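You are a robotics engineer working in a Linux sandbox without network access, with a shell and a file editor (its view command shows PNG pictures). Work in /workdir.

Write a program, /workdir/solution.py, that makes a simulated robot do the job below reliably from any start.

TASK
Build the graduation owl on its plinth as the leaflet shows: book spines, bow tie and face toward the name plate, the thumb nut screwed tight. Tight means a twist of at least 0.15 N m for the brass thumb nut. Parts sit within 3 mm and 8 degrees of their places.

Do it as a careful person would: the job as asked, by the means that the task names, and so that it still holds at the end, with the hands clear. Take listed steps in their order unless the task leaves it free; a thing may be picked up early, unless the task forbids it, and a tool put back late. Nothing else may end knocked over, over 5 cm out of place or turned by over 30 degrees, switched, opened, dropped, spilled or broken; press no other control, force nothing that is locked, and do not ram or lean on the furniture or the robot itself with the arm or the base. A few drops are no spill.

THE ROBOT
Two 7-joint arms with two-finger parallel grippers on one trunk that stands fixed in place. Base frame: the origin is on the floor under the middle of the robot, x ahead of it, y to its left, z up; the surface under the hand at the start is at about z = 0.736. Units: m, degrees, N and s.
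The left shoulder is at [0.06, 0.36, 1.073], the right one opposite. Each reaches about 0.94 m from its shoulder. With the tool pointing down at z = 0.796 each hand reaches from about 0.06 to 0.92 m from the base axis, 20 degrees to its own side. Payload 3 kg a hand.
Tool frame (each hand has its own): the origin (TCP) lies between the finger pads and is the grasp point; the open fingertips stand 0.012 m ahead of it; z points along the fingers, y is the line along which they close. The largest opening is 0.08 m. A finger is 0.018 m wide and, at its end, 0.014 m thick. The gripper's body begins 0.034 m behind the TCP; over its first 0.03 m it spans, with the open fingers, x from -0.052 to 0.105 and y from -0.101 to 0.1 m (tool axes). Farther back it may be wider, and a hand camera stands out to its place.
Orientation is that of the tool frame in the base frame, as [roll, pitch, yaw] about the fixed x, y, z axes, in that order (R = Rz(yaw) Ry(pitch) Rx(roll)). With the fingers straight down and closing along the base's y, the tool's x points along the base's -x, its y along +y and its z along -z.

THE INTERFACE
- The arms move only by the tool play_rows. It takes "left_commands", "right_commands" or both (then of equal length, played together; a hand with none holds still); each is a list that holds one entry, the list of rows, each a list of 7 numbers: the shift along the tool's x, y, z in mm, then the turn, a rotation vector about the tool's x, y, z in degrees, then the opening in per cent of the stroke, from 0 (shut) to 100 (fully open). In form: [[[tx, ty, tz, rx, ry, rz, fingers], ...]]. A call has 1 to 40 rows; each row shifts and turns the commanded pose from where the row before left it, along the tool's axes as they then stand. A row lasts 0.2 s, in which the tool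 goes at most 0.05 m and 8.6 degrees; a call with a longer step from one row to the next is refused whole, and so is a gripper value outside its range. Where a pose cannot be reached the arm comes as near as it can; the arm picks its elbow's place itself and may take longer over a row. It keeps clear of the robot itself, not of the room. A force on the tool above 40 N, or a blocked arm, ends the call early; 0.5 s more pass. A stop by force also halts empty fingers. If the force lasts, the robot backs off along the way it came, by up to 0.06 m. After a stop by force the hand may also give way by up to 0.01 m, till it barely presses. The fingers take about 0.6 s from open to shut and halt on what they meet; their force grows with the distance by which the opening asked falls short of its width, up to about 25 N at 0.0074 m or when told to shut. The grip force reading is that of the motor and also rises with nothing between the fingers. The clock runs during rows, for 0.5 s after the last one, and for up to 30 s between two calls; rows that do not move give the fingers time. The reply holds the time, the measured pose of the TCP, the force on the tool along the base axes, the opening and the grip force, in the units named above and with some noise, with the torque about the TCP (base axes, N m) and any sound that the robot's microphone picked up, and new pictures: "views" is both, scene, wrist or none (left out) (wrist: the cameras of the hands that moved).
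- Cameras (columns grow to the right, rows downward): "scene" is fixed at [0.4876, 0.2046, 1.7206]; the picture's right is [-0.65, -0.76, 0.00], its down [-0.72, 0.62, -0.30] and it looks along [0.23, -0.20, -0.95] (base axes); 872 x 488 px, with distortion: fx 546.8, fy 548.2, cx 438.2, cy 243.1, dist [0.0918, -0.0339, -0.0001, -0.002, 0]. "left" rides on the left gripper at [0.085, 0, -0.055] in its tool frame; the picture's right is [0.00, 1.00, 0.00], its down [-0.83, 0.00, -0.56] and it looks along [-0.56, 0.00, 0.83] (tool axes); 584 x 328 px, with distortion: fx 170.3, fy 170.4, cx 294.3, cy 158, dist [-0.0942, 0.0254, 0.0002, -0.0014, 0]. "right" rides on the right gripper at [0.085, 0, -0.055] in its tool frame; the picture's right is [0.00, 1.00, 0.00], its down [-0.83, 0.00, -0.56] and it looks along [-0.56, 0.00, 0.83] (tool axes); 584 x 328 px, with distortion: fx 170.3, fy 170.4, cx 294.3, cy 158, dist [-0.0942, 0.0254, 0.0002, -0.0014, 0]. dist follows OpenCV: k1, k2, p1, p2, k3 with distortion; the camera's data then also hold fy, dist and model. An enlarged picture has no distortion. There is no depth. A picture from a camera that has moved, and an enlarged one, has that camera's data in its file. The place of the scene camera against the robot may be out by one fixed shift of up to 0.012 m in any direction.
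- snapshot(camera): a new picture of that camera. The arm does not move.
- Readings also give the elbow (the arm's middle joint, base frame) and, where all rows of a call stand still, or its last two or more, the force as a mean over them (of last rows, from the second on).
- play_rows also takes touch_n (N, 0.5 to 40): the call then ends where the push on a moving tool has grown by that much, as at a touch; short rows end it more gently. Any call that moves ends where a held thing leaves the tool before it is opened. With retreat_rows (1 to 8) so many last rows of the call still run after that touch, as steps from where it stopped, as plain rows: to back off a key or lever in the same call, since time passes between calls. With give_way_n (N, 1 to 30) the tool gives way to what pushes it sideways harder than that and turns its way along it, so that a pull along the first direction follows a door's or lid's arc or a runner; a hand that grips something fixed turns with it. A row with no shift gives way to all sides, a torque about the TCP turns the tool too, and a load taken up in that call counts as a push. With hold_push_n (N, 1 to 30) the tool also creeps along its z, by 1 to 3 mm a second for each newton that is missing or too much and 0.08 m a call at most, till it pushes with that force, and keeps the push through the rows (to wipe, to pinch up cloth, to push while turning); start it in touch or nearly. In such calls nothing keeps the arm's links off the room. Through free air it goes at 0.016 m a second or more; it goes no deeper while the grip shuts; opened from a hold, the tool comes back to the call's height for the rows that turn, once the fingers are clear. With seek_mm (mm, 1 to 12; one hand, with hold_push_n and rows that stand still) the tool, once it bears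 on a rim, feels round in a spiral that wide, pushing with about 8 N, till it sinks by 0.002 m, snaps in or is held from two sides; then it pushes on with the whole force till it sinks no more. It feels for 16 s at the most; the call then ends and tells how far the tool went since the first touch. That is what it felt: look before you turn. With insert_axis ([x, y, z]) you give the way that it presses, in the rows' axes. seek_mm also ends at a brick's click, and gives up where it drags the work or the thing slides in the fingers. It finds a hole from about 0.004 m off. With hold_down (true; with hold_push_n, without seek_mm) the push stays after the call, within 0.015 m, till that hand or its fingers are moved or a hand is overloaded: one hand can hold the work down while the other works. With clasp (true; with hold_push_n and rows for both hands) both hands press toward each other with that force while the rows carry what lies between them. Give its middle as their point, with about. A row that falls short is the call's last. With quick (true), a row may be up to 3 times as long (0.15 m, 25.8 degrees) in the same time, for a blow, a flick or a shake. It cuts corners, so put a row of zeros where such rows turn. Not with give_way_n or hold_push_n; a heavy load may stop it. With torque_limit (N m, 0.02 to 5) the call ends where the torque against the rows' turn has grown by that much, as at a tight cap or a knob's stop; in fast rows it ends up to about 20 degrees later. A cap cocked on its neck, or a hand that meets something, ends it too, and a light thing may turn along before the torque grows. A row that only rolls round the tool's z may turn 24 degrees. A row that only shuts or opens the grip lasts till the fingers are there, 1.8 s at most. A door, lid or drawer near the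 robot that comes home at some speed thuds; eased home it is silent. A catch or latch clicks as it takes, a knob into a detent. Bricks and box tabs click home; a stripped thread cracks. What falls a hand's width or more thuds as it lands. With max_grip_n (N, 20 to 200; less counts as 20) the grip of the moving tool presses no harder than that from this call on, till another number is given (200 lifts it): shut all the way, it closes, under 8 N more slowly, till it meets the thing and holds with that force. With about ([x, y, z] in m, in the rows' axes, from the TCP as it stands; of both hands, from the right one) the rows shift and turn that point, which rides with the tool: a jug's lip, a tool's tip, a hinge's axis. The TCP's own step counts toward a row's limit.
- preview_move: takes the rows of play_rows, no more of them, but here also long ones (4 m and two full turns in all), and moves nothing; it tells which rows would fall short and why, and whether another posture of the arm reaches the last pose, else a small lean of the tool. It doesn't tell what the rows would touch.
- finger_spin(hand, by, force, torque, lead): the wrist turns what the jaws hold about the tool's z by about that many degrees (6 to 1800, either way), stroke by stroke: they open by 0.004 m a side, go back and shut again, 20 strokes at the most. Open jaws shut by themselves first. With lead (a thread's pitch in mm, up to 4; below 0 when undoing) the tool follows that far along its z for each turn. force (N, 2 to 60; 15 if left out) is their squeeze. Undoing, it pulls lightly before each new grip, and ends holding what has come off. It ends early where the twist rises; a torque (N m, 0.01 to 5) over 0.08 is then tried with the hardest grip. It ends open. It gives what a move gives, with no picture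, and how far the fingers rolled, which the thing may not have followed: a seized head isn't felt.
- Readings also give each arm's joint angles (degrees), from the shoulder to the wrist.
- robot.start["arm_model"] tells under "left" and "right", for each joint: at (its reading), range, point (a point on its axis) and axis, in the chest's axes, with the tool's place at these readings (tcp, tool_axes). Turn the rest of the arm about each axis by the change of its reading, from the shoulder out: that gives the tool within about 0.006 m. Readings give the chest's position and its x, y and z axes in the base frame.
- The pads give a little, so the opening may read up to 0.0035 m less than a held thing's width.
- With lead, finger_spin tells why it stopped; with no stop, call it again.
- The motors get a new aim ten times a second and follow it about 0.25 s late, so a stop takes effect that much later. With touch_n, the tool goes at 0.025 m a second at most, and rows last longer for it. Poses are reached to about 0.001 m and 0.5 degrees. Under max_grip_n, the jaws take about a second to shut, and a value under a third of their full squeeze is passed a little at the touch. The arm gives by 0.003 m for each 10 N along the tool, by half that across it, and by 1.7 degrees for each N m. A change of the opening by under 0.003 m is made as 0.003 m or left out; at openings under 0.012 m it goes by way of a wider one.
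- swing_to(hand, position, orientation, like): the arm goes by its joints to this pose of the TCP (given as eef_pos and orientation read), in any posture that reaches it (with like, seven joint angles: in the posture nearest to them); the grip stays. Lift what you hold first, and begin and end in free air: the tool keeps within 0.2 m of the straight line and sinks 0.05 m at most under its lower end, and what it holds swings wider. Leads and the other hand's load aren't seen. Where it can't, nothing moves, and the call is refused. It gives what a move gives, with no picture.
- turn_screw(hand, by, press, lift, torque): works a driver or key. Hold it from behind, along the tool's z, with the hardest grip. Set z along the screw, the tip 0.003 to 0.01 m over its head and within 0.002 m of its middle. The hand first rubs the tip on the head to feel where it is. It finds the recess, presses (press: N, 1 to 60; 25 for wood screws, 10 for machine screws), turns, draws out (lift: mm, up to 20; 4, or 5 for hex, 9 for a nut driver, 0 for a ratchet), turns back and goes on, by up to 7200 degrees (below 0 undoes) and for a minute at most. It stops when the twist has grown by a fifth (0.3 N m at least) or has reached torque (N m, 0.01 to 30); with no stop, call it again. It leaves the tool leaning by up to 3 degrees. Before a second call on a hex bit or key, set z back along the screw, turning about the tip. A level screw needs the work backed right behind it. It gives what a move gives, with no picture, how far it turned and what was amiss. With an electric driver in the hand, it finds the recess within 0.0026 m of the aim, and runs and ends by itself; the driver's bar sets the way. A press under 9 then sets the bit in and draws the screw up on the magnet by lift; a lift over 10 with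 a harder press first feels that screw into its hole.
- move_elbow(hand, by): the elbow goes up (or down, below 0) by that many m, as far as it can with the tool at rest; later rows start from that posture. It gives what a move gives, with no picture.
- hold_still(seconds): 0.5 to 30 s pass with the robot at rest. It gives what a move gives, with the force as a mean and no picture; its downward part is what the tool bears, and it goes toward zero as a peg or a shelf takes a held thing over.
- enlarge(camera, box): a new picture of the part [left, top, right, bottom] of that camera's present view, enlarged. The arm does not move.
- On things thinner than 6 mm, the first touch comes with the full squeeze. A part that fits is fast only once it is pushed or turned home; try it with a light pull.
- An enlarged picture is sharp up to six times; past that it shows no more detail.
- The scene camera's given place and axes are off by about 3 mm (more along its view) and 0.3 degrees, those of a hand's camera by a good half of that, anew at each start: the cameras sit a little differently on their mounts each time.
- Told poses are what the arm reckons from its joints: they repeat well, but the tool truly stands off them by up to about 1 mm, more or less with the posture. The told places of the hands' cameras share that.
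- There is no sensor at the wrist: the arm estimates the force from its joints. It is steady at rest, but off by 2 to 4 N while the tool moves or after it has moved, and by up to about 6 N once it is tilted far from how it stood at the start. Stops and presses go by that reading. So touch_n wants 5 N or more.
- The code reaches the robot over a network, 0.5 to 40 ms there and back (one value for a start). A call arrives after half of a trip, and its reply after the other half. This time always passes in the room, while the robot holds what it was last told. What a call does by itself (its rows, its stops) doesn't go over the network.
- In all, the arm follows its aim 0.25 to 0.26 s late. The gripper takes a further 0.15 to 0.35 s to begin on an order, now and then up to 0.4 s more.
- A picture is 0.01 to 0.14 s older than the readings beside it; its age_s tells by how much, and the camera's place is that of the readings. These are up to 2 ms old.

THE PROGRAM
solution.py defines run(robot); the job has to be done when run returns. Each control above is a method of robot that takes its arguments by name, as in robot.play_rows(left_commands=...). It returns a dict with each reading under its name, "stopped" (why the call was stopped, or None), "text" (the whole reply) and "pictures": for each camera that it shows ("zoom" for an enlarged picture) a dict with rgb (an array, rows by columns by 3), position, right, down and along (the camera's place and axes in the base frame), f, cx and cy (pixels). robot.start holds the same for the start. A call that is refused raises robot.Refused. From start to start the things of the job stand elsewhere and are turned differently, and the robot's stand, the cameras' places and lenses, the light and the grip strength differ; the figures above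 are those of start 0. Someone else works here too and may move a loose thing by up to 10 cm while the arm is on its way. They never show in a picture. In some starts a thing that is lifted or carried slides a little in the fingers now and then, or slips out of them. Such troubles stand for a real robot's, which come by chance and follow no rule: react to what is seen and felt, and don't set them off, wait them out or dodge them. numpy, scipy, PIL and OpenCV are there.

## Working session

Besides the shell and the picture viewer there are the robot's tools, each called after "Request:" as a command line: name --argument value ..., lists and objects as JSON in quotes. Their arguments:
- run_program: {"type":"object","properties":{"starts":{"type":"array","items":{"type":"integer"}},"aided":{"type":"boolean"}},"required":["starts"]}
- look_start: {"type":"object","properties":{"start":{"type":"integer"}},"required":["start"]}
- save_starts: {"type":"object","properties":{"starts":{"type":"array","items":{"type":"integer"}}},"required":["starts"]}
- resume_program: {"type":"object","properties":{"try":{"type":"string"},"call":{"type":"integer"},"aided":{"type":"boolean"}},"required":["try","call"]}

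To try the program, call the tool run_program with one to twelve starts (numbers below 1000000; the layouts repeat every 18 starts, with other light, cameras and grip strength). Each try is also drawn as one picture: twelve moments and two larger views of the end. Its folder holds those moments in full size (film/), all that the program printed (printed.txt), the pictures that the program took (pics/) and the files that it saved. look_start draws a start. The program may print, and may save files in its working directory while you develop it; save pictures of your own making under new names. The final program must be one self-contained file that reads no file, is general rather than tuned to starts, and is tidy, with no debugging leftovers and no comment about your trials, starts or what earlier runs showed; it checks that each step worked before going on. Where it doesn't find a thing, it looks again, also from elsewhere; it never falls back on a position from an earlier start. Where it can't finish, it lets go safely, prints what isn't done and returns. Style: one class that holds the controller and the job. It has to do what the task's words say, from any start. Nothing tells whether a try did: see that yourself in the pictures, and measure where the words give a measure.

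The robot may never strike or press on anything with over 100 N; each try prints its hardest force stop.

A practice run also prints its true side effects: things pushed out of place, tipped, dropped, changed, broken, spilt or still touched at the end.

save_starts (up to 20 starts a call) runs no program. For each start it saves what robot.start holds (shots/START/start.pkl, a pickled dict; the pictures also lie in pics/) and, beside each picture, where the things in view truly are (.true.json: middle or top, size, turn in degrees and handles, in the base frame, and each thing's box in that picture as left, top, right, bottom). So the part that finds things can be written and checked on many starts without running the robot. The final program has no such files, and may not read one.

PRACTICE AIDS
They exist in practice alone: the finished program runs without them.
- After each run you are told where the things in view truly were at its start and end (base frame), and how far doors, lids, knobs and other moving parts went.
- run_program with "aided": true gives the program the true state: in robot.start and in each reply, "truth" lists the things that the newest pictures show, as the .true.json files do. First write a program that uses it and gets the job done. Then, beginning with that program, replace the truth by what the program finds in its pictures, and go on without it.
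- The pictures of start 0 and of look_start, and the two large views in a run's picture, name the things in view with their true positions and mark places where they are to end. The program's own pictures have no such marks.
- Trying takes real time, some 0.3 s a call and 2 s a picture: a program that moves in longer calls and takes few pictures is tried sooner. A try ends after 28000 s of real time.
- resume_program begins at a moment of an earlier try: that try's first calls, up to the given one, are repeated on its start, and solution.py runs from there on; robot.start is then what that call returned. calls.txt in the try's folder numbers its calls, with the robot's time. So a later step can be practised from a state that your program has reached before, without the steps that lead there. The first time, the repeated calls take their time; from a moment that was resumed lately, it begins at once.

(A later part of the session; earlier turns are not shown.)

```bash
cd /workdir; cat src/e_*.py
```

```text
# ---------------------------------------------------------------- reach and clearance

DOWN = turn(Y, 180)  # fingers down, the camera toward -x
SIDE = {"left": 1, "right": -1}
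OTHER = {"left": "right", "right": "left"}
HIGH = 1.04  # a height of the tool that clears all that stands on the table
SWAY = 0.045  # how far the forearm may be from where it would be with the elbow up
NEAREST_WALL = 0.55  # the room is free at least this far to the left
PARK = {hand: shift(0.41, 0.38 * SIDE[hand], HIGH) @ DOWN for hand in HANDS}
PALM = shape(*hand_shape(0).solids[4:])
FOREARM = shape(solid("any", np.vstack([lathe([(50, -115), (50, 115)], 8)[:, [0, 2, 1]], lathe([(58, -390)], 8)]), 0))


def forearm_pose(shoulder, tools):
    """Where the forearm of an arm with its elbow up is for tool poses: at the wrist, y along
    the wrist's hinge and z pointing away from the elbow."""
    upper, lower = 0.3266, 0.3928
    axis = tools[..., :3, 2]
    hub = tools[..., :3, 3] - 0.207 * axis - shoulder
    hinge = unit(cross(Z, hub))
    for _ in range(6):
        wrist = hub - 0.088 * unit(cross(axis, hinge))
        span, plane = norm(wrist, axis=-1), unit(cross(Z, wrist))
        dip = np.arccos(np.clip((span ** 2 + lower ** 2 - upper ** 2) / (2 * span * lower), -1, 1)) + 0.2116
        along = unit(wrist) * np.cos(dip)[..., None] + unit(cross(plane, wrist)) * np.sin(dip)[..., None]
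        straight = np.clip(dot(along, axis), 0, 1)[..., None] ** 2  # near a straight wrist the elbow helps out
        hinge = unit(cross(along, axis) + 0.8 * straight * plane + 0.3 * hinge)
    poses, across = np.array(tools), unit(cross(hinge, along))
    poses[..., :3, :] = np.stack([across, cross(along, across), along, wrist + shoulder], -1)
    return poses


def crowding(hand, joints, wall):
    """How near joints are to the other hand at rest or to a wall on the left; over 1 is too near."""
    apart = norm(joints[..., :2] - PARK[OTHER[hand]][:2, 3], axis=-1)
    wall = np.maximum(NEAREST_WALL, wall - 0.14 * abs(0.8 - joints[..., 0]))  # it may run askew
    return np.maximum((0.45 - apart) / 0.17, (joints[..., 1] + 0.18 - wall) / 0.06)


def strain(hand, shoulder, tools, wall):
    """How hard tool poses are for an arm: 0 is easy, infinite is out of reach or crowded."""
    arm = forearm_pose(shoulder, tools)
    hinge, along, wrist = (arm[..., :3, k] for k in (1, 2, 3))
    axis, point = tools[..., :3, 2], tools[..., :3, 3]
    span, out = norm(wrist - shoulder, axis=-1), unit(cross(axis, hinge))
    twist = np.degrees(np.arccos(np.clip(dot(hinge, unit(cross(Z, wrist - shoulder))), -1, 1)))
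    flex = np.degrees(np.arctan2(dot(cross(along, axis), hinge), dot(along, axis)))
    roll = SIDE[hand] * np.degrees(np.arctan2(-dot(tools[..., :3, 1], out), -dot(tools[..., :3, 0], out)))
    joints = np.array([point - 0.06 * axis, point - 0.207 * axis, wrist])
    used = [(span - 0.64) / 0.074, (0.4 - span) / 0.12, (twist - 45) / 85, (abs(flex - 73) - 48) / 50,
            (abs((roll + 225) % 360 - 180) - 120) / 36, crowding(hand, joints, wall).max(0), 20 * axis[..., 2]]
    used = np.maximum(used, 0)
    cocked = np.maximum(axis[..., 2] - along[..., 2] + 0.05, 0) * np.maximum(dot(along, axis), 0)
    flat = np.maximum(axis[..., 2] + 0.55, 0)
    return np.where(used.max(0) < 1, (2 * used ** 3 + 6 * used ** 12).sum(0) + 9 * cocked + 40 * flat ** 2, np.inf)


def kinematics(model, angles):
    """The tool's pose, and a point and the axis of each joint, for joint angles; in the chest's axes."""
    link, points, axes = np.eye(4), [], []
    for point, axis, angle in zip(np.array(model["point"]), np.array(model["axis"]), angles - model["at"]):
        points.append(link[:3, :3] @ point + link[:3, 3])
        axes.append(link[:3, :3] @ axis)
        link = link @ shift(*point) @ turn(axis, angle) @ shift(*-point)
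    tool = shift(*model["tcp"])
    tool[:3, :3] = np.transpose(model["tool_axes"])
    return link @ tool, np.array(points), np.array(axes)


def rehearse(model, angles, way):
    """Follows tool poses with the least motion of the joints, as the arm does. Gives, for each pose,
    the miss, how near (in degrees) each joint is to its end, and the place of the elbow."""
    angles, (low, high) = np.array(angles, float), np.transpose(model["range"])
    misses, spare, elbows = [], [], []
    for goal in way:
        for _ in range(3):
            tool, points, axes = kinematics(model, angles)
            rates = np.r_[cross(axes, tool[:3, 3] - points).T, 0.3 * axes.T]
            miss = np.r_[goal[:3, 3] - tool[:3, 3], 0.3 * np.radians(rotvec(goal @ inv(tool)))]
            angles += np.degrees(rates.T @ np.linalg.solve(rates @ rates.T + 2e-4 * np.eye(6), miss))
        misses.append(norm(miss))
        spare.append(np.minimum(angles - low, high - angles))
        elbows.append(points[3])
    return np.array(misses), np.array(spare), np.array(elbows)


def tilt_of(tool):
    """The turn about a level axis that leans the tool from straight down, as a rotation vector."""
    return unit(cross(-Z, tool[:3, 2])) * np.degrees(np.arccos(np.clip(-tool[2, 2], -1, 1)))


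def swings(start, goal):
    """The two straight ways between tool poses, spinning one way round or the other, in small steps."""
    first, last = tilt_of(start), tilt_of(goal)
    upright = turn(-first) @ shift(*-start[:3, 3]) @ start
    short = rotvec(turn(-last) @ goal @ inv(upright))[2]
    for spin in (short, short - np.copysign(360, short)):
        count = 2 * int(max(gap(start, goal)[0] / 0.04, np.hypot(spin, norm(last - first)) / 7.5) + 1)
        yield np.array([shift(*(start[:3, 3] + s * (goal[:3, 3] - start[:3, 3]))) @ turn(first + s * (last - first))
                        @ turn(Z, s * spin) @ upright for s in np.linspace(0, 1, count + 1)])


def summit(things):
    """The highest point of (shape, pose) pairs over each small patch of the table."""
    points = np.vstack([np.zeros((0, 3))] + [placed(pose, form.skin) for form, pose in things])
    points = points[np.argsort(-points[:, 2])]
    return points[np.unique(np.round(points[:, :2] / (2 * MM)) @ (1, 4096), return_index=True)[1]]


def rise_needed(things, cloud, floor, margin):
    """How far (shape, pose) pairs have to go up (below 0: may go down) to stay above a floor and
    above a cloud of points, keeping a margin."""
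    need = -np.inf
    for form, pose in things:
        corners = placed(pose, form.corners)
        need = max(need, floor + margin - corners[:, 2].min())
        nearby = under(cloud, corners, margin)
        for piece in form.solids:
            points = under(nearby, placed(pose, piece.corners), margin)
            if len(points):
                normals = piece.planes[:, :3] @ pose[:3, :3].T
                slope = normals[:, 2:] + 1e-9
                meet = (normals @ (points - pose[:3, 3]).T + piece.planes[:, 3:] - margin) / slope
                first, last = meet[slope[:, 0] > 0].max(0), meet[slope[:, 0] < 0].min(0)
                need = last.max(where=last > first, initial=need)
    return need


def meets(things, name, pose, margin=25 * MM):
    """Whether (shape, pose) pairs that come down from above get near a thing at a pose."""
    return rise_needed(things, placed(pose, SHAPES[name].skin), 0, margin) > 0


def under(cloud, corners, margin):
    low, high = corners.min(0) - margin, corners.max(0) + margin
    x, y = cloud[:, 0], cloud[:, 1]
    return cloud[(x > low[0]) & (x < high[0]) & (y > low[1]) & (y < high[1])]


# ---------------------------------------------------------------- grips and seats

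def grip(yaw, lean, height, width, out=0.0, ahead=3.0, cost=0.0, skew=np.eye(4)):
    """A grip on a part. The fingers close along the part's y, turned by yaw, on a point at that
    height, out from its axis and ahead of the TCP. They lean about that line (above 0: the
    camera goes up). Opened, they clear its width."""
    pose = at(z=height) @ skew @ turn(Z, yaw) @ at(out) @ DOWN @ turn(Y, lean) @ at(z=-ahead)
    return Record(pose=pose, width=width, cost=cost + 2 * (lean < -20))


def grips_for(name):
    leans = (-70, -50, -32, -18, 0, 20, 35, 43, 50, 70)
    if "book" in name:
        length, width = np.ptp(SHAPES[name].corners, axis=0)[:2] / MM
        sides = [(0, width, 31, 0, 0), (90, length, 17, 3, 1)][:1 + (length < 77)]
        return [grip(yaw + half, lean, 8, span, out, ahead, cost) for yaw, span, end, ahead, cost in sides
                for half in (0, 180) for lean in leans for out in (-end, 0, end) if out * lean >= 0]
    if name == "body":
        return [grip(yaw, lean, 30, 55, 0, 4, abs(lean) / 100) for yaw in range(0, 360, 20) for lean in leans]
    if name == "head":
        return [grip(yaw + half, lean, 22, 56, 0, 4, 2 * (abs(yaw) > 20) + abs(lean) / 100)
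                for half in (90, 270) for yaw in (0, 16, -16, 60, -60) for lean in leans]
    if name == "collar":
        return [grip(yaw, lean, 6, 42, cost=3, skew=at(y=-7.4)) for yaw in (0, 180) for lean in leans] + [
            grip(yaw + half, lean, 6, 27.2) for half in (90, 270) for yaw in range(-28, 29, 14) for lean in leans]
    if name == "mortarboard":
        return [grip(yaw, lean, 14, 56, out, cost=abs(lean) / 100) for yaw in range(0, 360, 90) for lean in leans
                for out in (-17, 0, 17) if out * lean > 0 or not out]
    if name == "tassel":
        return [grip(yaw + half, lean, 3, 20.8, -0.15 * np.sign(lean) * max(0, 45 - abs(lean)),
                     cost=min(abs(lean) / 15, 5) + abs(yaw) / 100) for half in (0, 180)
                for yaw in (0, 20, -20, 40, -40) for lean in range(-75, 76, 15)]
    if name == "nut":
        return [grip(yaw, lean, 5, 25) for yaw in range(0, 360, 15) for lean in leans]
    if name == "plinth":
        return [grip(yaw, lean, height, width, 0, 2, cost + abs(lean) / 30) for yaw in range(0, 360, 90)
                for lean in (-40, -20, 0, 20, 40) for height, width, cost in ((168, 10, 0), (178, 10, 15), (194, 5, 30))]
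    skews = [(np.eye(4), 0)] + [(turn(axis, 15), 14) for axis in (X, -X, Z, -Z)]
    return [grip(yaw, lean, 29.4, 36, out * (abs(lean) > 30), 4, cost, skew)
            for yaw, out in ((0, 2), (180, -2)) for lean in range(-114, 121, 12) for skew, cost in skews]


def clear_of_table(name, *poses):
    """The grips on a thing, raised where the fingertips would touch a table at height zero
    as the thing rests on it or lies in some further poses."""
    keep, ups = (1.5 if name == "tassel" or "wing" in name else 2.5) * MM, np.array([*RESTS[name], *poses])[:, 2]
    for grip in grips_for(name):
        tips = placed(grip.pose, box(9.5, grip.width / 2 + 12, (-6.5, 12)) * MM)
        lifts = np.maximum(0, keep - (tips @ ups[:, :3].T).min(0) - ups[:, 3])[:, None] * ups[:, :3]
        _, tilted, steep = (ups[:, :3] @ grip.pose[:3, :3]).T
        offered = (steep < -0.55) & (abs(tilted) < 0.1)
        for lift in {tuple(lift) for lift in lifts[offered].round(4) + 0.0} or [(0, 0, 0)]:
            yield Record(pose=shift(*lift) @ grip.pose, width=grip.width, cost=grip.cost)


HOOKS = [turn(Z, yaw) @ at(SLOT - TAB, 0, -BRIDGE) for yaw in (0, 180)]  # wings in a pair of slots
SEATS = {  # the parts' places on the plinth, in the leaflet's order
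    "red book": [at(z=14)], "green book": [at(z=30)], "blue book": [at(z=46)], "body": [at(z=62)],
    "wing": [at(z=114) @ hook for hook in HOOKS], "second wing": [at(z=114) @ hook for hook in HOOKS],
    "collar": [at(z=114)], "head": [at(z=126)],
    "mortarboard": [at(z=166) @ turn(Z, yaw) for yaw in range(0, 360, 90)],
    "tassel": [at(z=182) @ turn(Z, -17)],  # the nut takes it on to -20
    "nut": [at(z=188) @ turn(Z, yaw) for yaw in range(0, 360, 30)],
}
FALLS = dict.fromkeys(("wing", "second wing", "tassel", "nut"), 0.3)  # the fall in mm that costs 1, else 3
LONGEST_FALLS = {"wing": 6, "second wing": 6, "head": 57, "mortarboard": 17, "tassel": 3.5, "nut": 3, "plinth": 3}  # else 70
PLAY = {"wing": 10, "second wing": 10, "nut": 20}  # by how many degrees a seated part may seem to be off, else 7
REGRIP = 11  # what it costs to put a thing down and grip it anew
OWL = {name: seats[name == "second wing"] for name, seats in SEATS.items()}


def matches(name, a, b, distance, degrees):
    """Whether two poses of a part are near each other, at its hole or at a wing's tab."""
    tip = at(TAB, 0, 30) if "wing" in name else np.eye(4)
    return near(a @ tip, b @ tip, distance, degrees)


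def owl_shape(built):
    """The plinth with some parts as one shape, without the faint edges between the books and the loose tassel."""
    return shape(*[solid(list(PAINT)[piece.paint], placed(pose, piece.corners) / MM,
                         3 if len(piece.rim) and "book" not in name else 0)
                   for name, pose in {"plinth": np.eye(4), **built}.items() if name != "tassel"
                   for piece in SHAPES[name].solids])


@lru_cache(None)
def seating_grips(name):
    """The grips by which a part can be taken all the way to its place on the owl."""
    before = list(OWL)[:list(OWL).index(name)]
    cloud = summit([(SHAPES["plinth"], np.eye(4))] + [(SHAPES[part], OWL[part]) for part in before])
    return [grip for grip in clear_of_table(name) if (name != "nut" or grip.pose[2, 2] < -0.999) and all(
        rise_needed([(hand_shape(min(80, round(grip.width + extra))), OWL[name] @ grip.pose)], cloud, 0, MM)
        < 2 * FALLS.get(name, 3) * MM for extra in (0, 12))]


def landings(name, in_hand):
    """Tool poses in which a held part may be let go just over the origin, and what each costs.
    It is to come to lie as nearly upright as it can; a wing, with its tab down."""
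    form, wanted = SHAPES[name], X if "wing" in name else Z
    tools = np.array([DOWN @ turn(Y, lean) for lean in range(-48, 67, 3)])
    parts = tools @ in_hand
    own, hands = placed(parts, form.corners)[..., 2].min(1), placed(tools, hand_shape(80).corners)[..., 2].min(1)
    fall = np.maximum(own - hands + 2 * MM, 0)
    tools[:, :3, 3] = np.c_[-placed(parts, form.middle[None])[:, 0, :2], fall - own]
    ends = toppled(form, parts[:, 2, :3])
    askew = ndimage.maximum_filter1d(np.arccos(0.9999 * ends @ wanted), 5)
    return tools, 20 * askew + 6 * norm(ends - parts[:, 2, :3], axis=1) + fall / (2 * MM)


def makeshift_grips(name, pose, table):
    """Grips straight across a part as it lies, for when no proper grip will do. They cost by how
    squarely the fingers meet it and by how well it can be laid down again."""
    skin = placed(pose, SHAPES[name].skin)
    pieces = matter(SHAPES[name])[:1 if name in ("body", "head") else 2]  # off its middle, a ball would shoot away
    for piece, yaw, lean in itertools.product(pieces, range(0, 360, 10), (-34, -15, 10, 35, 51)):
        centre = placed(pose, piece.corners).mean(0)
        lowest = table - placed(DOWN @ turn(Y, lean), box(9.5, 0, 12) * MM)[:, 2].min() + 2 * MM
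        frame = shift(*centre[:2], max(lowest, centre[2] + 2 * MM, skin[:, 2].max() - 22 * MM + abs(lean) * MM / 5))
        frame = frame @ turn(Z, yaw)
        x, y, z = placed(inv(frame @ DOWN @ turn(Y, lean)), skin).T / MM
        across, inner = (y[(abs(x) < half) & (abs(z - 2.5) < 9.5)] for half in (9.5, 5))
        if len(inner) and 4 < np.ptp(across) < 70:
            made = grip(0, lean, 0, np.ptp(across), 0, 0, skew=inv(pose) @ frame @ at(y=(across.min() + across.max()) / 2))
            made.cost += 2 * (made.width - np.ptp(inner)) + landings(name, inv(made.pose))[1].min()
            yield made


def slips_over(form, place, grip):
    """Whether the open hand can come down to a grip, and go up from it, without meeting the thing itself."""
    jaws = hand_shape(min(80, round(grip.width + 8)))
    return rise_needed([(jaws, place @ grip.pose)], placed(place, form.skin), 0, 0.5 * MM) <= 0


def cheapest_route(first, stops, last, gripping):
    """The cheapest chain of grips from a start over up to three stops to an end. first holds a cost
    for each grip, stops and last a row of them for each place. Gives the cost and, for each
    move, the grip and the place at which it ends."""
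    holding, links = [first], []
    for _ in range(3 if len(stops) else 0):
        arrive = holding[-1] + stops
        leave = arrive.min(1)[:, None] + stops + gripping + REGRIP
        holding.append(leave.min(0))
        links.append((arrive.argmin(1), leave.argmin(0)))
    totals = np.array(holding)[:, None] + last
    moves, end, choice = np.unravel_index(totals.argmin(), totals.shape)
    route = [(choice, end)]
    for came_with, came_from in reversed(links[:moves]):
        stop = came_from[route[0][0]]
        route.insert(0, (came_with[stop], stop))
    return totals.min(), route
```

```bash
cd /workdir; sed -n 1,400p src/f_job.py
```

```text
# ---------------------------------------------------------------- the job

STATIONS = [[(0.55, 0.33), (0.68, 0.2), (0.55, -0.28), (0.68, -0.08), (0.55, 0.02)],
            [(0.72, -0.24), (0.52, -0.12), (0.73, 0.07), (0.52, 0.16), (0.72, 0.34), (0.58, 0.48)]]
POST_MARKS = [box(6, 6, (176, POST)) * MM, box(55, 42, (0, 14)) * MM]  # what to zoom in on
SLOT_MARKS = [box(22, 12, (52.5, 53)) * MM]
HOOK_MARKS = [box(24, (-42, -18), (58.5, 59)) * MM]
STILL = [0.0] * 6
TOUCH = 9  # N
SQUEEZE = 3.5  # mm by which the fingers are sent into a thing that they carry
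SNUG, TWIST = 0.05, 0.2  # N m: the nut has come down; it is tight, with a margin
PITCH, FLAT = 1, 45  # mm a turn of the thread; degrees from one flat of the nut to the next
KNOT, KNOB = at(46.5, 0, 3), at(z=22.5)  # the tassel's knot, and the grip on the nut over its ring
PRESSES = 5, 8, 12  # mm by which the hand is sent too low, to press with about 12, 18 and 25 N
LOOK_AHEAD = {"red book": 4, "wing": 2, "second wing": 1, "collar": 5, "tassel": 2}  # parts to place the plinth for
UNCHECKED = 1.5  # the cost that a grip at a place is taken to have until it has been worked out
AWKWARD = 48  # the cost of a plan above which things are rearranged first


class OwlBuilder:
    """Moves the arms, keeps track of the things and builds the owl. A step that fails raises RuntimeError."""

    def __init__(self, robot):
        self.robot, self.reading = robot, robot.start
        self.chest = shift(*robot.start["chest position"])
        self.arms = {hand: Record(model=model, shoulder=self.chest[:3, 3] + model["point"][1], aim=self.tool(hand),
                                  jaws=80, picture=None, mount=None, offset=np.zeros(3), tint=None)
                     for hand, model in robot.start["arm_model"].items() if hand in HANDS}
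        self.known = {}  # poses of the things
        self.built = {}  # poses of the mounted parts on the plinth
        self.handled = set()  # things that have been in a hand
        self.suspects = set()  # things that have been looked for anew in this step
        self.tried = Counter()  # how often each grip has been tried in this step
        self.heading = None  # the hand that travelled last, and where to
        self.setbacks = []  # the headings at which this step has failed
        self.owl = SHAPES["plinth"]  # the plinth and the mounted parts as one shape
        self.tight = False
        self.held = None
        self.table = None
        self.wall = NEAREST_WALL
        self.sites = []  # places where the table is known to be, since things have lain there
        self.clutter = np.zeros((0, 3))
        self.seats = dict(SEATS)

    # ------------------------------------------------------------ moving

    def tool(self, hand):
        pose = shift(*self.reading[hand + "_eef_pos"])
        pose[:3, :3] = Rotation.from_euler("xyz", self.reading[hand + "_orientation"], degrees=True).as_matrix()
        return pose

    def opening(self, hand):
        return self.reading[hand + "_opening"] / MM

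    def effort(self, hand, tools):
        """The strain on an arm at tool poses; those that have led to trouble cost more."""
        failures = sum(near(tools, pose, 0.2, 25) for other, pose in self.setbacks if other == hand)
        return strain(hand, self.arms[hand].shoulder, tools, self.wall) + failures ** 2

    def exposure(self, points):
        """How far points lie out from the midst of the things, toward the table's edges."""
        low, high = np.min(self.sites, 0) + 0.06, np.max(self.sites, 0) - 0.06
        return norm(points[..., :2] - np.clip(points[..., :2], low, high), axis=-1)

    def play(self, hand, rows, **options):
        """Plays rows of shifts and turns, with the opening that the fingers are meant to have."""
        rows = [[float(value) for value in (*row, self.arms[hand].jaws / 0.8)] for row in rows]
        for first in range(0, len(rows), 40):
            self.reading = self.robot.play_rows(**{hand + "_commands": [rows[first:first + 40]]}, **options)
            if self.reading["stopped"]:
                break

    def follow(self, hand, path, pace=45, **options):
        """Moves a hand along poses, by at most pace millimetres a row. Tells whether it got there."""
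        arm = self.arms[hand]
        poses = [blend(arm.aim, self.tool(hand), 0.5) if len(path) else arm.aim]
        for goal in path:
            start, (way, angle) = poses[-1], gap(poses[-1], goal)
            count = int(max(way / (pace * MM), angle / 8.4)) + 1
            poses += [blend(start, goal, (k + 1) / count) for k in range(count)]
        steps = [inv(a) @ b for a, b in zip(poses, poses[1:])]
        self.play(hand, [[*step[:3, 3] / MM, *rotvec(step)] for step in steps] + [STILL] * 2, **options)
        arrived = not self.reading["stopped"] and near(self.tool(hand), poses[-1], 4 * MM, 3)
        arm.aim = poses[-1] if arrived else self.tool(hand)
        if self.held:
            self.note(self.held.name, self.tool(self.held.hand) @ self.held.pose)
            if "left the tool" in str(self.reading["stopped"]) or self.opening(self.held.hand) < 0.5 * self.held.width:
                name, self.held = self.held.name, None
                self.forget(name)
                raise RuntimeError(f"the {name} has slipped out of the hand")
            if len(path) and hand == self.held.hand and self.opening(hand) < arm.jaws + SQUEEZE - 1:
                self.squeeze(hand)
        return arrived

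    def reach(self, hand, path, **options):
        if not self.follow(hand, path, **options):
            raise RuntimeError(f"the {hand} hand did not get there ({self.reading['stopped'] or 'out of reach'})")

    def set_jaws(self, hand, opening):
        self.arms[hand].jaws = min(opening, 80)
        for _ in range(3):
            before = self.opening(hand)
            self.follow(hand, [])
            if min(abs(self.opening(hand) - other) for other in (before, self.arms[hand].jaws)) < 1.5:
                return

    def squeeze(self, hand):
        """Shuts the fingers on a thing, then eases them so that they cannot shoot it away."""
        self.set_jaws(hand, 0)
        if self.opening(hand) > 16:
            self.set_jaws(hand, self.opening(hand) - SQUEEZE)

    def forearm(self, hand, tool):
        """The forearm for a tool pose: as the arm stands if the hand is right over that, else with the elbow up."""
        arm, way = self.arms[hand], (tool - self.tool(hand))[:3, 3]
        if not near(shift(z=-way[2]) @ tool, self.tool(hand), 0.02, 8):
            return FOREARM, forearm_pose(arm.shoulder, tool)
        _, points, axes = kinematics(arm.model, np.array(self.reading[hand + "_joint angles"]))
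        pose, along = shift(*points[4] + way), axes[4] * np.sign(axes[4] @ (points[4] - points[3]))
        pose[:3, :3] = np.transpose([cross(axes[5], along), axes[5], along])
        return FOREARM, self.chest @ pose

    def arm_at(self, hand, tool, opening):
        return [(hand_shape(min(round(opening), 80)), tool), self.forearm(hand, tool)]

    def headroom(self, hand, tools, margin=12 * MM):
        """For each tool pose, the lowest height over it at which the arm and its load are clear."""
        if not self.table:
            return np.full(len(tools), HIGH)
        cloud, load = self.cloud(self.held and self.held.name), [self.held] * bool(self.held)
        jaws = hand_shape(min(round(max(self.opening(hand), self.arms[hand].jaws)), 80))
        return np.array([tool[2, 3] + max(
            0, rise_needed([self.forearm(hand, tool)], cloud, self.table.z, SWAY),
            rise_needed([(jaws, tool)] + [(SHAPES[held.name], tool @ held.pose) for held in load], cloud, self.table.z, margin))
            for tool in tools])

    def forearm_rise(self, hand, tool, margin):
        """How far over a pose the tool has to stay for the forearm to be clear by a margin."""
        if not self.table:
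            return 0
        return max(0, rise_needed([self.forearm(hand, tool)], self.cloud(self.held and self.held.name), self.table.z, margin))

    def toil(self, hand, way):
        """What it costs an arm to follow tool poses from its present posture."""
        miss, spare, elbows = rehearse(self.arms[hand].model, self.reading[hand + "_joint angles"], inv(self.chest) @ way)
        joints = np.array([placed(self.chest, elbows), way[:, :3, 3], way[:, :3, 3] - 0.207 * way[:, :3, 2]])
        crowded = crowding(hand, joints, self.wall).max(0)
        if crowded.max() > max(1.2, crowded[0] + 0.1):
            return np.inf
        return len(way) / 15 + miss.max() / (3 * MM) + max(0, 10 - spare.min()) / 4

    def best_way(self, hand, goal):
        """The easiest of a few ways from where a hand is to a pose, and its cost. A plinth had better stay upright."""
        options, frames = [], [np.eye(4)]
        if self.held and (self.held.hand, self.held.name) == (hand, "plinth"):
            frames.insert(0, turn(rotvec(self.held.pose @ DOWN)))
        for rank, frame in enumerate(frames):
            for way in swings(self.tool(hand) @ frame, goal @ frame):
                way, bowed = way @ frame.T, way @ frame.T
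                bowed[:, :2, 3] += (np.sin(np.linspace(0, np.pi, len(way)))[:, None] ** 2
                                    * ((0.65, 0.2 * SIDE[hand]) - way[len(way) // 2, :2, 3]))
                options += [(self.toil(hand, path[::2]) + 3 * rank + extra, path)
                            for path, extra in ((way, 0), (bowed, 1 + 40 / len(way)))]
                if options[0][0] < 2.5:
                    return options[0]
        return min(options, key=lambda option: option[0])

    def travel(self, hand, goal):
        """Takes a hand to a pose over all that is in the way; the other hand makes room."""
        if goal is not PARK[hand]:
            self.park(OTHER[hand])
        self.heading = hand, goal
        cost, way = self.best_way(hand, goal)
        if cost > 10:
            self.unwind(hand)
            cost, way = self.best_way(hand, goal)
        if cost > 30:
            raise RuntimeError(f"the {hand} hand has no free way")
        floor = ndimage.maximum_filter1d(self.headroom(hand, way), 5)
        way[:, 2, 3] = np.minimum(np.maximum.accumulate(floor), np.maximum.accumulate(floor[::-1])[::-1])
        pace = 20 if self.held or way[:, 1, 3].max() > self.wall - 0.16 else 40
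        doubt = self.forearm_rise(hand, goal, SWAY)
        self.reach(hand, [way[0], *way[::2], way[-1], shift(z=doubt) @ goal], pace=pace)
        self.raise_elbow(hand)
        if doubt:
            if self.forearm_rise(hand, goal, 0):
                raise RuntimeError(f"the {hand} forearm has no room")
            self.reach(hand, [goal], pace=15)

    def unwind(self, hand):
        """Lifts a hand and swings its arm back into the posture that it started in."""
        self.follow(hand, [shift(z=HIGH + 0.03 - self.tool(hand)[2, 3]) @ self.tool(hand)])
        if self.tool(hand)[2, 3] > HIGH - 0.04:
            self.reading = self.robot.swing_to(hand=hand, position=[0.64, 0.22 * SIDE[hand], HIGH + 0.03],
                                               orientation=[180, 0, 180], like=self.arms[hand].model["at"])
            self.arms[hand].aim = self.tool(hand)

    def raise_elbow(self, hand):
        """Brings an elbow that has swung far to a side back up, while the wrist is well bent."""
        angles = np.array(self.reading[hand + "_joint angles"])
        points = kinematics(self.arms[hand].model, angles)[1]
        line, elbow = points[4] - points[1], points[3] - points[1]
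        if unit(cross(line, elbow)) @ unit(cross(line, Z)) < 0.9 and angles[5] > 35:
            with suppress(self.robot.Refused):
                self.reading = self.robot.move_elbow(hand=hand, by=0.25)
            self.follow(hand, [self.arms[hand].aim])

    def park(self, hand):
        if not near(self.tool(hand), PARK[hand], 0.02, 10):
            self.travel(hand, PARK[hand])

    # ------------------------------------------------------------ looking

    def things(self, *but):
        return [(SHAPES[name], pose) for name, pose in self.known.items() if name not in but]

    def single_out(self, name):
        """The shape of a loose thing, and all the other things; the plinth takes its parts along."""
        return (self.owl, self.things(name, *self.built)) if name == "plinth" else (SHAPES.get(name), self.things(name))

    def cloud(self, but):
        """The tops of all that is on the table but for one loose thing."""
        return np.vstack([summit(self.single_out(but)[1]), self.clutter])

    def view(self, hand, picture, palette=PALETTE):
        arm, tool = self.arms[hand], self.tool(hand)
        screens = [(fingers_shape(round(self.opening(hand))), tool)]
        return make_view(picture, tool[:3, :3] @ arm.offset, screens, arm.tint, palette)

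    def overview(self, hand, sharp=True):
        """All that a hand's camera sees."""
        tiles = [self.robot.enlarge(camera=hand, box=[x, y, x + 220, y + 124])["pictures"]["zoom"]
                 for y in (0, 112) for x in (0, 182, 364) if sharp]
        return self.view(hand, panorama(self.robot.snapshot(camera=hand)["pictures"][hand], tiles))

    def pixels(self, hand, tool, points):
        """Where points lie in the whole picture of a hand's camera, for a pose of its tool."""
        arm = self.arms[hand]
        rays = placed(inv(tool @ shift(*arm.offset) @ arm.mount), points)
        rays[:, 2] = np.maximum(rays[:, 2], 0.4 * norm(rays, axis=1))
        return lens(arm.picture, rays)

    def zoom(self, hand, points, palette=GLARE):
        """An enlarged view of the surroundings of some points."""
        size = np.array(self.arms[hand].picture["rgb"].shape[1::-1])
        pixels = np.clip(self.pixels(hand, self.tool(hand), points), 0, size)
        extent = size * np.clip(((np.ptp(pixels, axis=0) * 1.1 + 16) / size).max(), 0.17, 1)
        corner = np.clip((pixels.min(0) + pixels.max(0) - extent) / 2, 0, size - extent)
        frame = [int(value) for value in (*corner, *(corner + extent))]
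        picture = self.robot.enlarge(camera=hand, box=frame)["pictures"]["zoom"]
        return self.view(hand, dict(picture, rgb=unclipped(picture["rgb"])), palette)

    def close_up(self, hand, name, palette=GLARE):
        return self.zoom(hand, placed(self.known[name], SHAPES[name].corners), palette)

    def calibrate(self, hand):
        """Learns how a camera sits on its hand from where it sees the fingertips."""
        arm = self.arms[hand]
        self.set_jaws(hand, 24)
        arm.picture, tool = self.robot.snapshot(camera=hand)["pictures"][hand], self.tool(hand)
        camera = np.eye(4)
        camera[:3] = np.transpose([arm.picture[key] for key in ("right", "down", "along", "position")])
        arm.mount, arm.tint = inv(tool) @ camera, make_view(panorama(arm.picture)).tint
        pads = pad_shape(self.opening(hand))
        view = self.zoom(hand, placed(tool, pads.corners))
        view.screens = []
        seen, share = max((fit(pads, tool @ at(0, y, z), [view], (3, 3, 3, 0.01, 0.01, 0.01), reach=3 * MM)
                           for y in (-2, 0, 2) for z in (-2, 0, 2)), key=lambda pair: pair[1])
        if share > 0.2:
            arm.offset = -(inv(tool) @ seen)[:3, 3]
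        self.set_jaws(hand, 80)

    def note(self, name, pose):
        """Keeps a measured pose; the plinth and the mounted parts go together."""
        if name in self.built:
            self.note("plinth", shift(*(pose - self.known[name])[:3, 3]) @ self.known["plinth"])
            self.built[name] = inv(self.known["plinth"]) @ pose
        elif name == "plinth":
            self.known.update({part: pose @ seat for part, seat in self.built.items()})
        self.known[name] = pose

    def forget(self, name):
        for lost in [name, *(self.built if name == "plinth" else ())]:
            self.known.pop(lost, None)

    def note_resting(self, name, pose):
        """Keeps a pose measured from close by. An untouched book corrects the height of the table and of all on it."""
        rise = pose[2, 3] - self.table.z
        if "book" in name and name not in self.handled and abs(rise) < 12 * MM:
            for other, place in list(self.known.items()):
                if abs(placed(place, SHAPES[other].corners)[:, 2].min() - self.table.z) < 0.1 * MM:
                    self.note(other, shift(z=rise) @ place)
            self.table.z += rise
        self.note(name, settle(name, pose, self.table.z))

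    def survey(self, *wanted):
        """Looks over the table till the wanted things are found, from more places if need be."""
        views = []
        for stations in STATIONS:
            for x, y in stations:
                hand = "left" if y > 0.05 else "right"
                if np.isfinite(self.effort(hand, shift(x, y, HIGH) @ DOWN)):
                    self.arms[hand].jaws = 80
                    self.travel(hand, shift(x, y, HIGH) @ DOWN)
                    if self.arms[hand].picture is None:
                        self.calibrate(hand)
                    views.append(self.overview(hand))
            height, rough = (self.table.z, False) if self.table else (table_height(views), True)
            if height is None:
                continue
            self.table = map_table(views, height)
            doubtful = self.identify(views)
            self.note_room(doubtful)
            for name in [name for name in self.known if "book" in name and rough][:1] + doubtful:
                self.examine(name)
            if all(name in self.known for name in ("plinth", *wanted)):
                return
        if "plinth" not in self.known:
            raise RuntimeError("the plinth is not to be seen")

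    def identify(self, views):
        """Finds the things in views of the table. Gives those that want a closer look."""
        doubtful = self.discover([name for name in SEATS if name in self.handled], views)  # they may hide others
        for name in set(self.known) - {"leaflet", *self.built, *doubtful}:
            (form, others), pose = self.single_out(name), self.known[name]
            closest = best_views(views, pose[:3, 3])
            if name in self.suspects or norm(closest[0].position - pose[:3, 3]) < 0.48:
                quality, seen = grade(form, pose, closest, others, (3, 3, 0.01, 0.01, 0.01, 5))
                if quality < FOUND:
                    self.forget(name)
                elif not near(seen, pose, 4 * MM, 4):
                    self.note(name, seen)
        return doubtful + self.discover(SHAPES, views)

    def discover(self, names, views):
        """Looks for those of some things whose places are not known. Gives the finds that want a closer look."""
        doubtful = []
        for name in names:
            if name not in self.known and name not in self.built:
                quality, pose = self.find(name, views)
                if quality > FAINT:
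                    form, others = self.single_out(name)
                    pose, lead = facing(name, form, pose, views, others) if name in LOOK_ALIKE else (pose, np.inf)
                    self.note(name, settle(name, pose, self.table.z))
                    fallen = name in self.handled and name in SEATS
                    doubtful += [name] * bool(name != "leaflet" and (quality < 0.95 or lead < 200 or fallen))
        return doubtful

    def find(self, name, views):
        """The best candidate for a thing and its grade; the likelier places and attitudes come first."""
        if name == "leaflet":
            return find_leaflet(views, self.table)
        (form, others), found, guesses = self.single_out(name), [], []
        enough = SURE if name in self.handled else FOUND + 0.05
        if name == "tassel" and "stand" in self.known:
            guesses += [self.known["stand"] @ PEG @ turn(Z, yaw) for yaw in range(0, 360, 10)]
        if name in self.handled and name in SEATS and "plinth" in self.known:
            step = 10 if name == "tassel" else 360 if "wing" in name else 90
            guesses += [self.places(name)[0] @ turn(Z, yaw) @ at(z=4 * (name == "nut"))
                        for yaw in range(0, SYMMETRY.get(name, 360), step)]
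        if guesses:
            found.append(locate(name, guesses, best_views(views, guesses[-1][:3, 3], 5), others, 3 * MM))
        for rests, handicap in ((RESTS[name][:1], 0), (RESTS[name][1:], 0.1)):
            if rests and best_of(found)[0] < enough:
                quality, pose = search(name, form, views, self.table, self.known, rests)
                found.append((quality - handicap, pose))
        if name in SEATS and best_of(found)[0] < enough:
            quality, pose = hunt(name, views, self.table, others)
            found.append((quality - 0.15, pose))
        return best_of(found)

    def note_room(self, doubtful):
        """Takes what covers the table and is none of the known things for a low obstacle, higher
        in its middle, and the room for free to a little beyond the things that are sure."""
        unknown = self.table.covered & (widen(relief(self.things()), 15 * MM) == 0)
        unknown = ndimage.binary_opening(unknown, np.ones((9, 9)))
        inward = ndimage.distance_transform_edt(unknown) * CELL / MM
        heights = np.where(inward > np.where(self.table.bulky, 100, 28), 50, 32)
        self.clutter = np.dstack([GRID, self.table.z + heights * MM])[unknown][::3]
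        for form, pose in self.things("leaflet", *doubtful):
            if pose[2, 3] < self.table.z + 0.05:
                self.wall = max(self.wall, placed(pose, form.corners)[:, 1].max() + 0.23)
                self.sites.append(pose[:2, 3])

    def hidden(self, hand, tool, points, *but):
        """The share of some points that a hand's camera would not see from a pose of its tool."""
        arm = self.arms[hand]
        things = [(fingers_shape(round(self.opening(hand))), tool), *self.things(*but, self.held and self.held.name)]
        if self.held:
            things.append((SHAPES[self.held.name], tool @ self.held.pose))
        eye, pixels = (tool @ arm.mount)[:3, 3], self.pixels(hand, tool, points)
        outside = ((pixels < 10) | (pixels > np.array(arm.picture["rgb"].shape[1::-1]) - 10)).any(1)
        return (outside | (cast(things, eye, points - eye)[0] < 0.99)).mean()

    def look_at(self, name, bearing, dip=45):
        """A close view of a thing, as nearly as can be from a bearing in its own axes or the opposite one."""
        form, pose = SHAPES[name], self.known[name]
        points, middle = placed(pose, form.corners), placed(pose, form.middle[None])[0]
```

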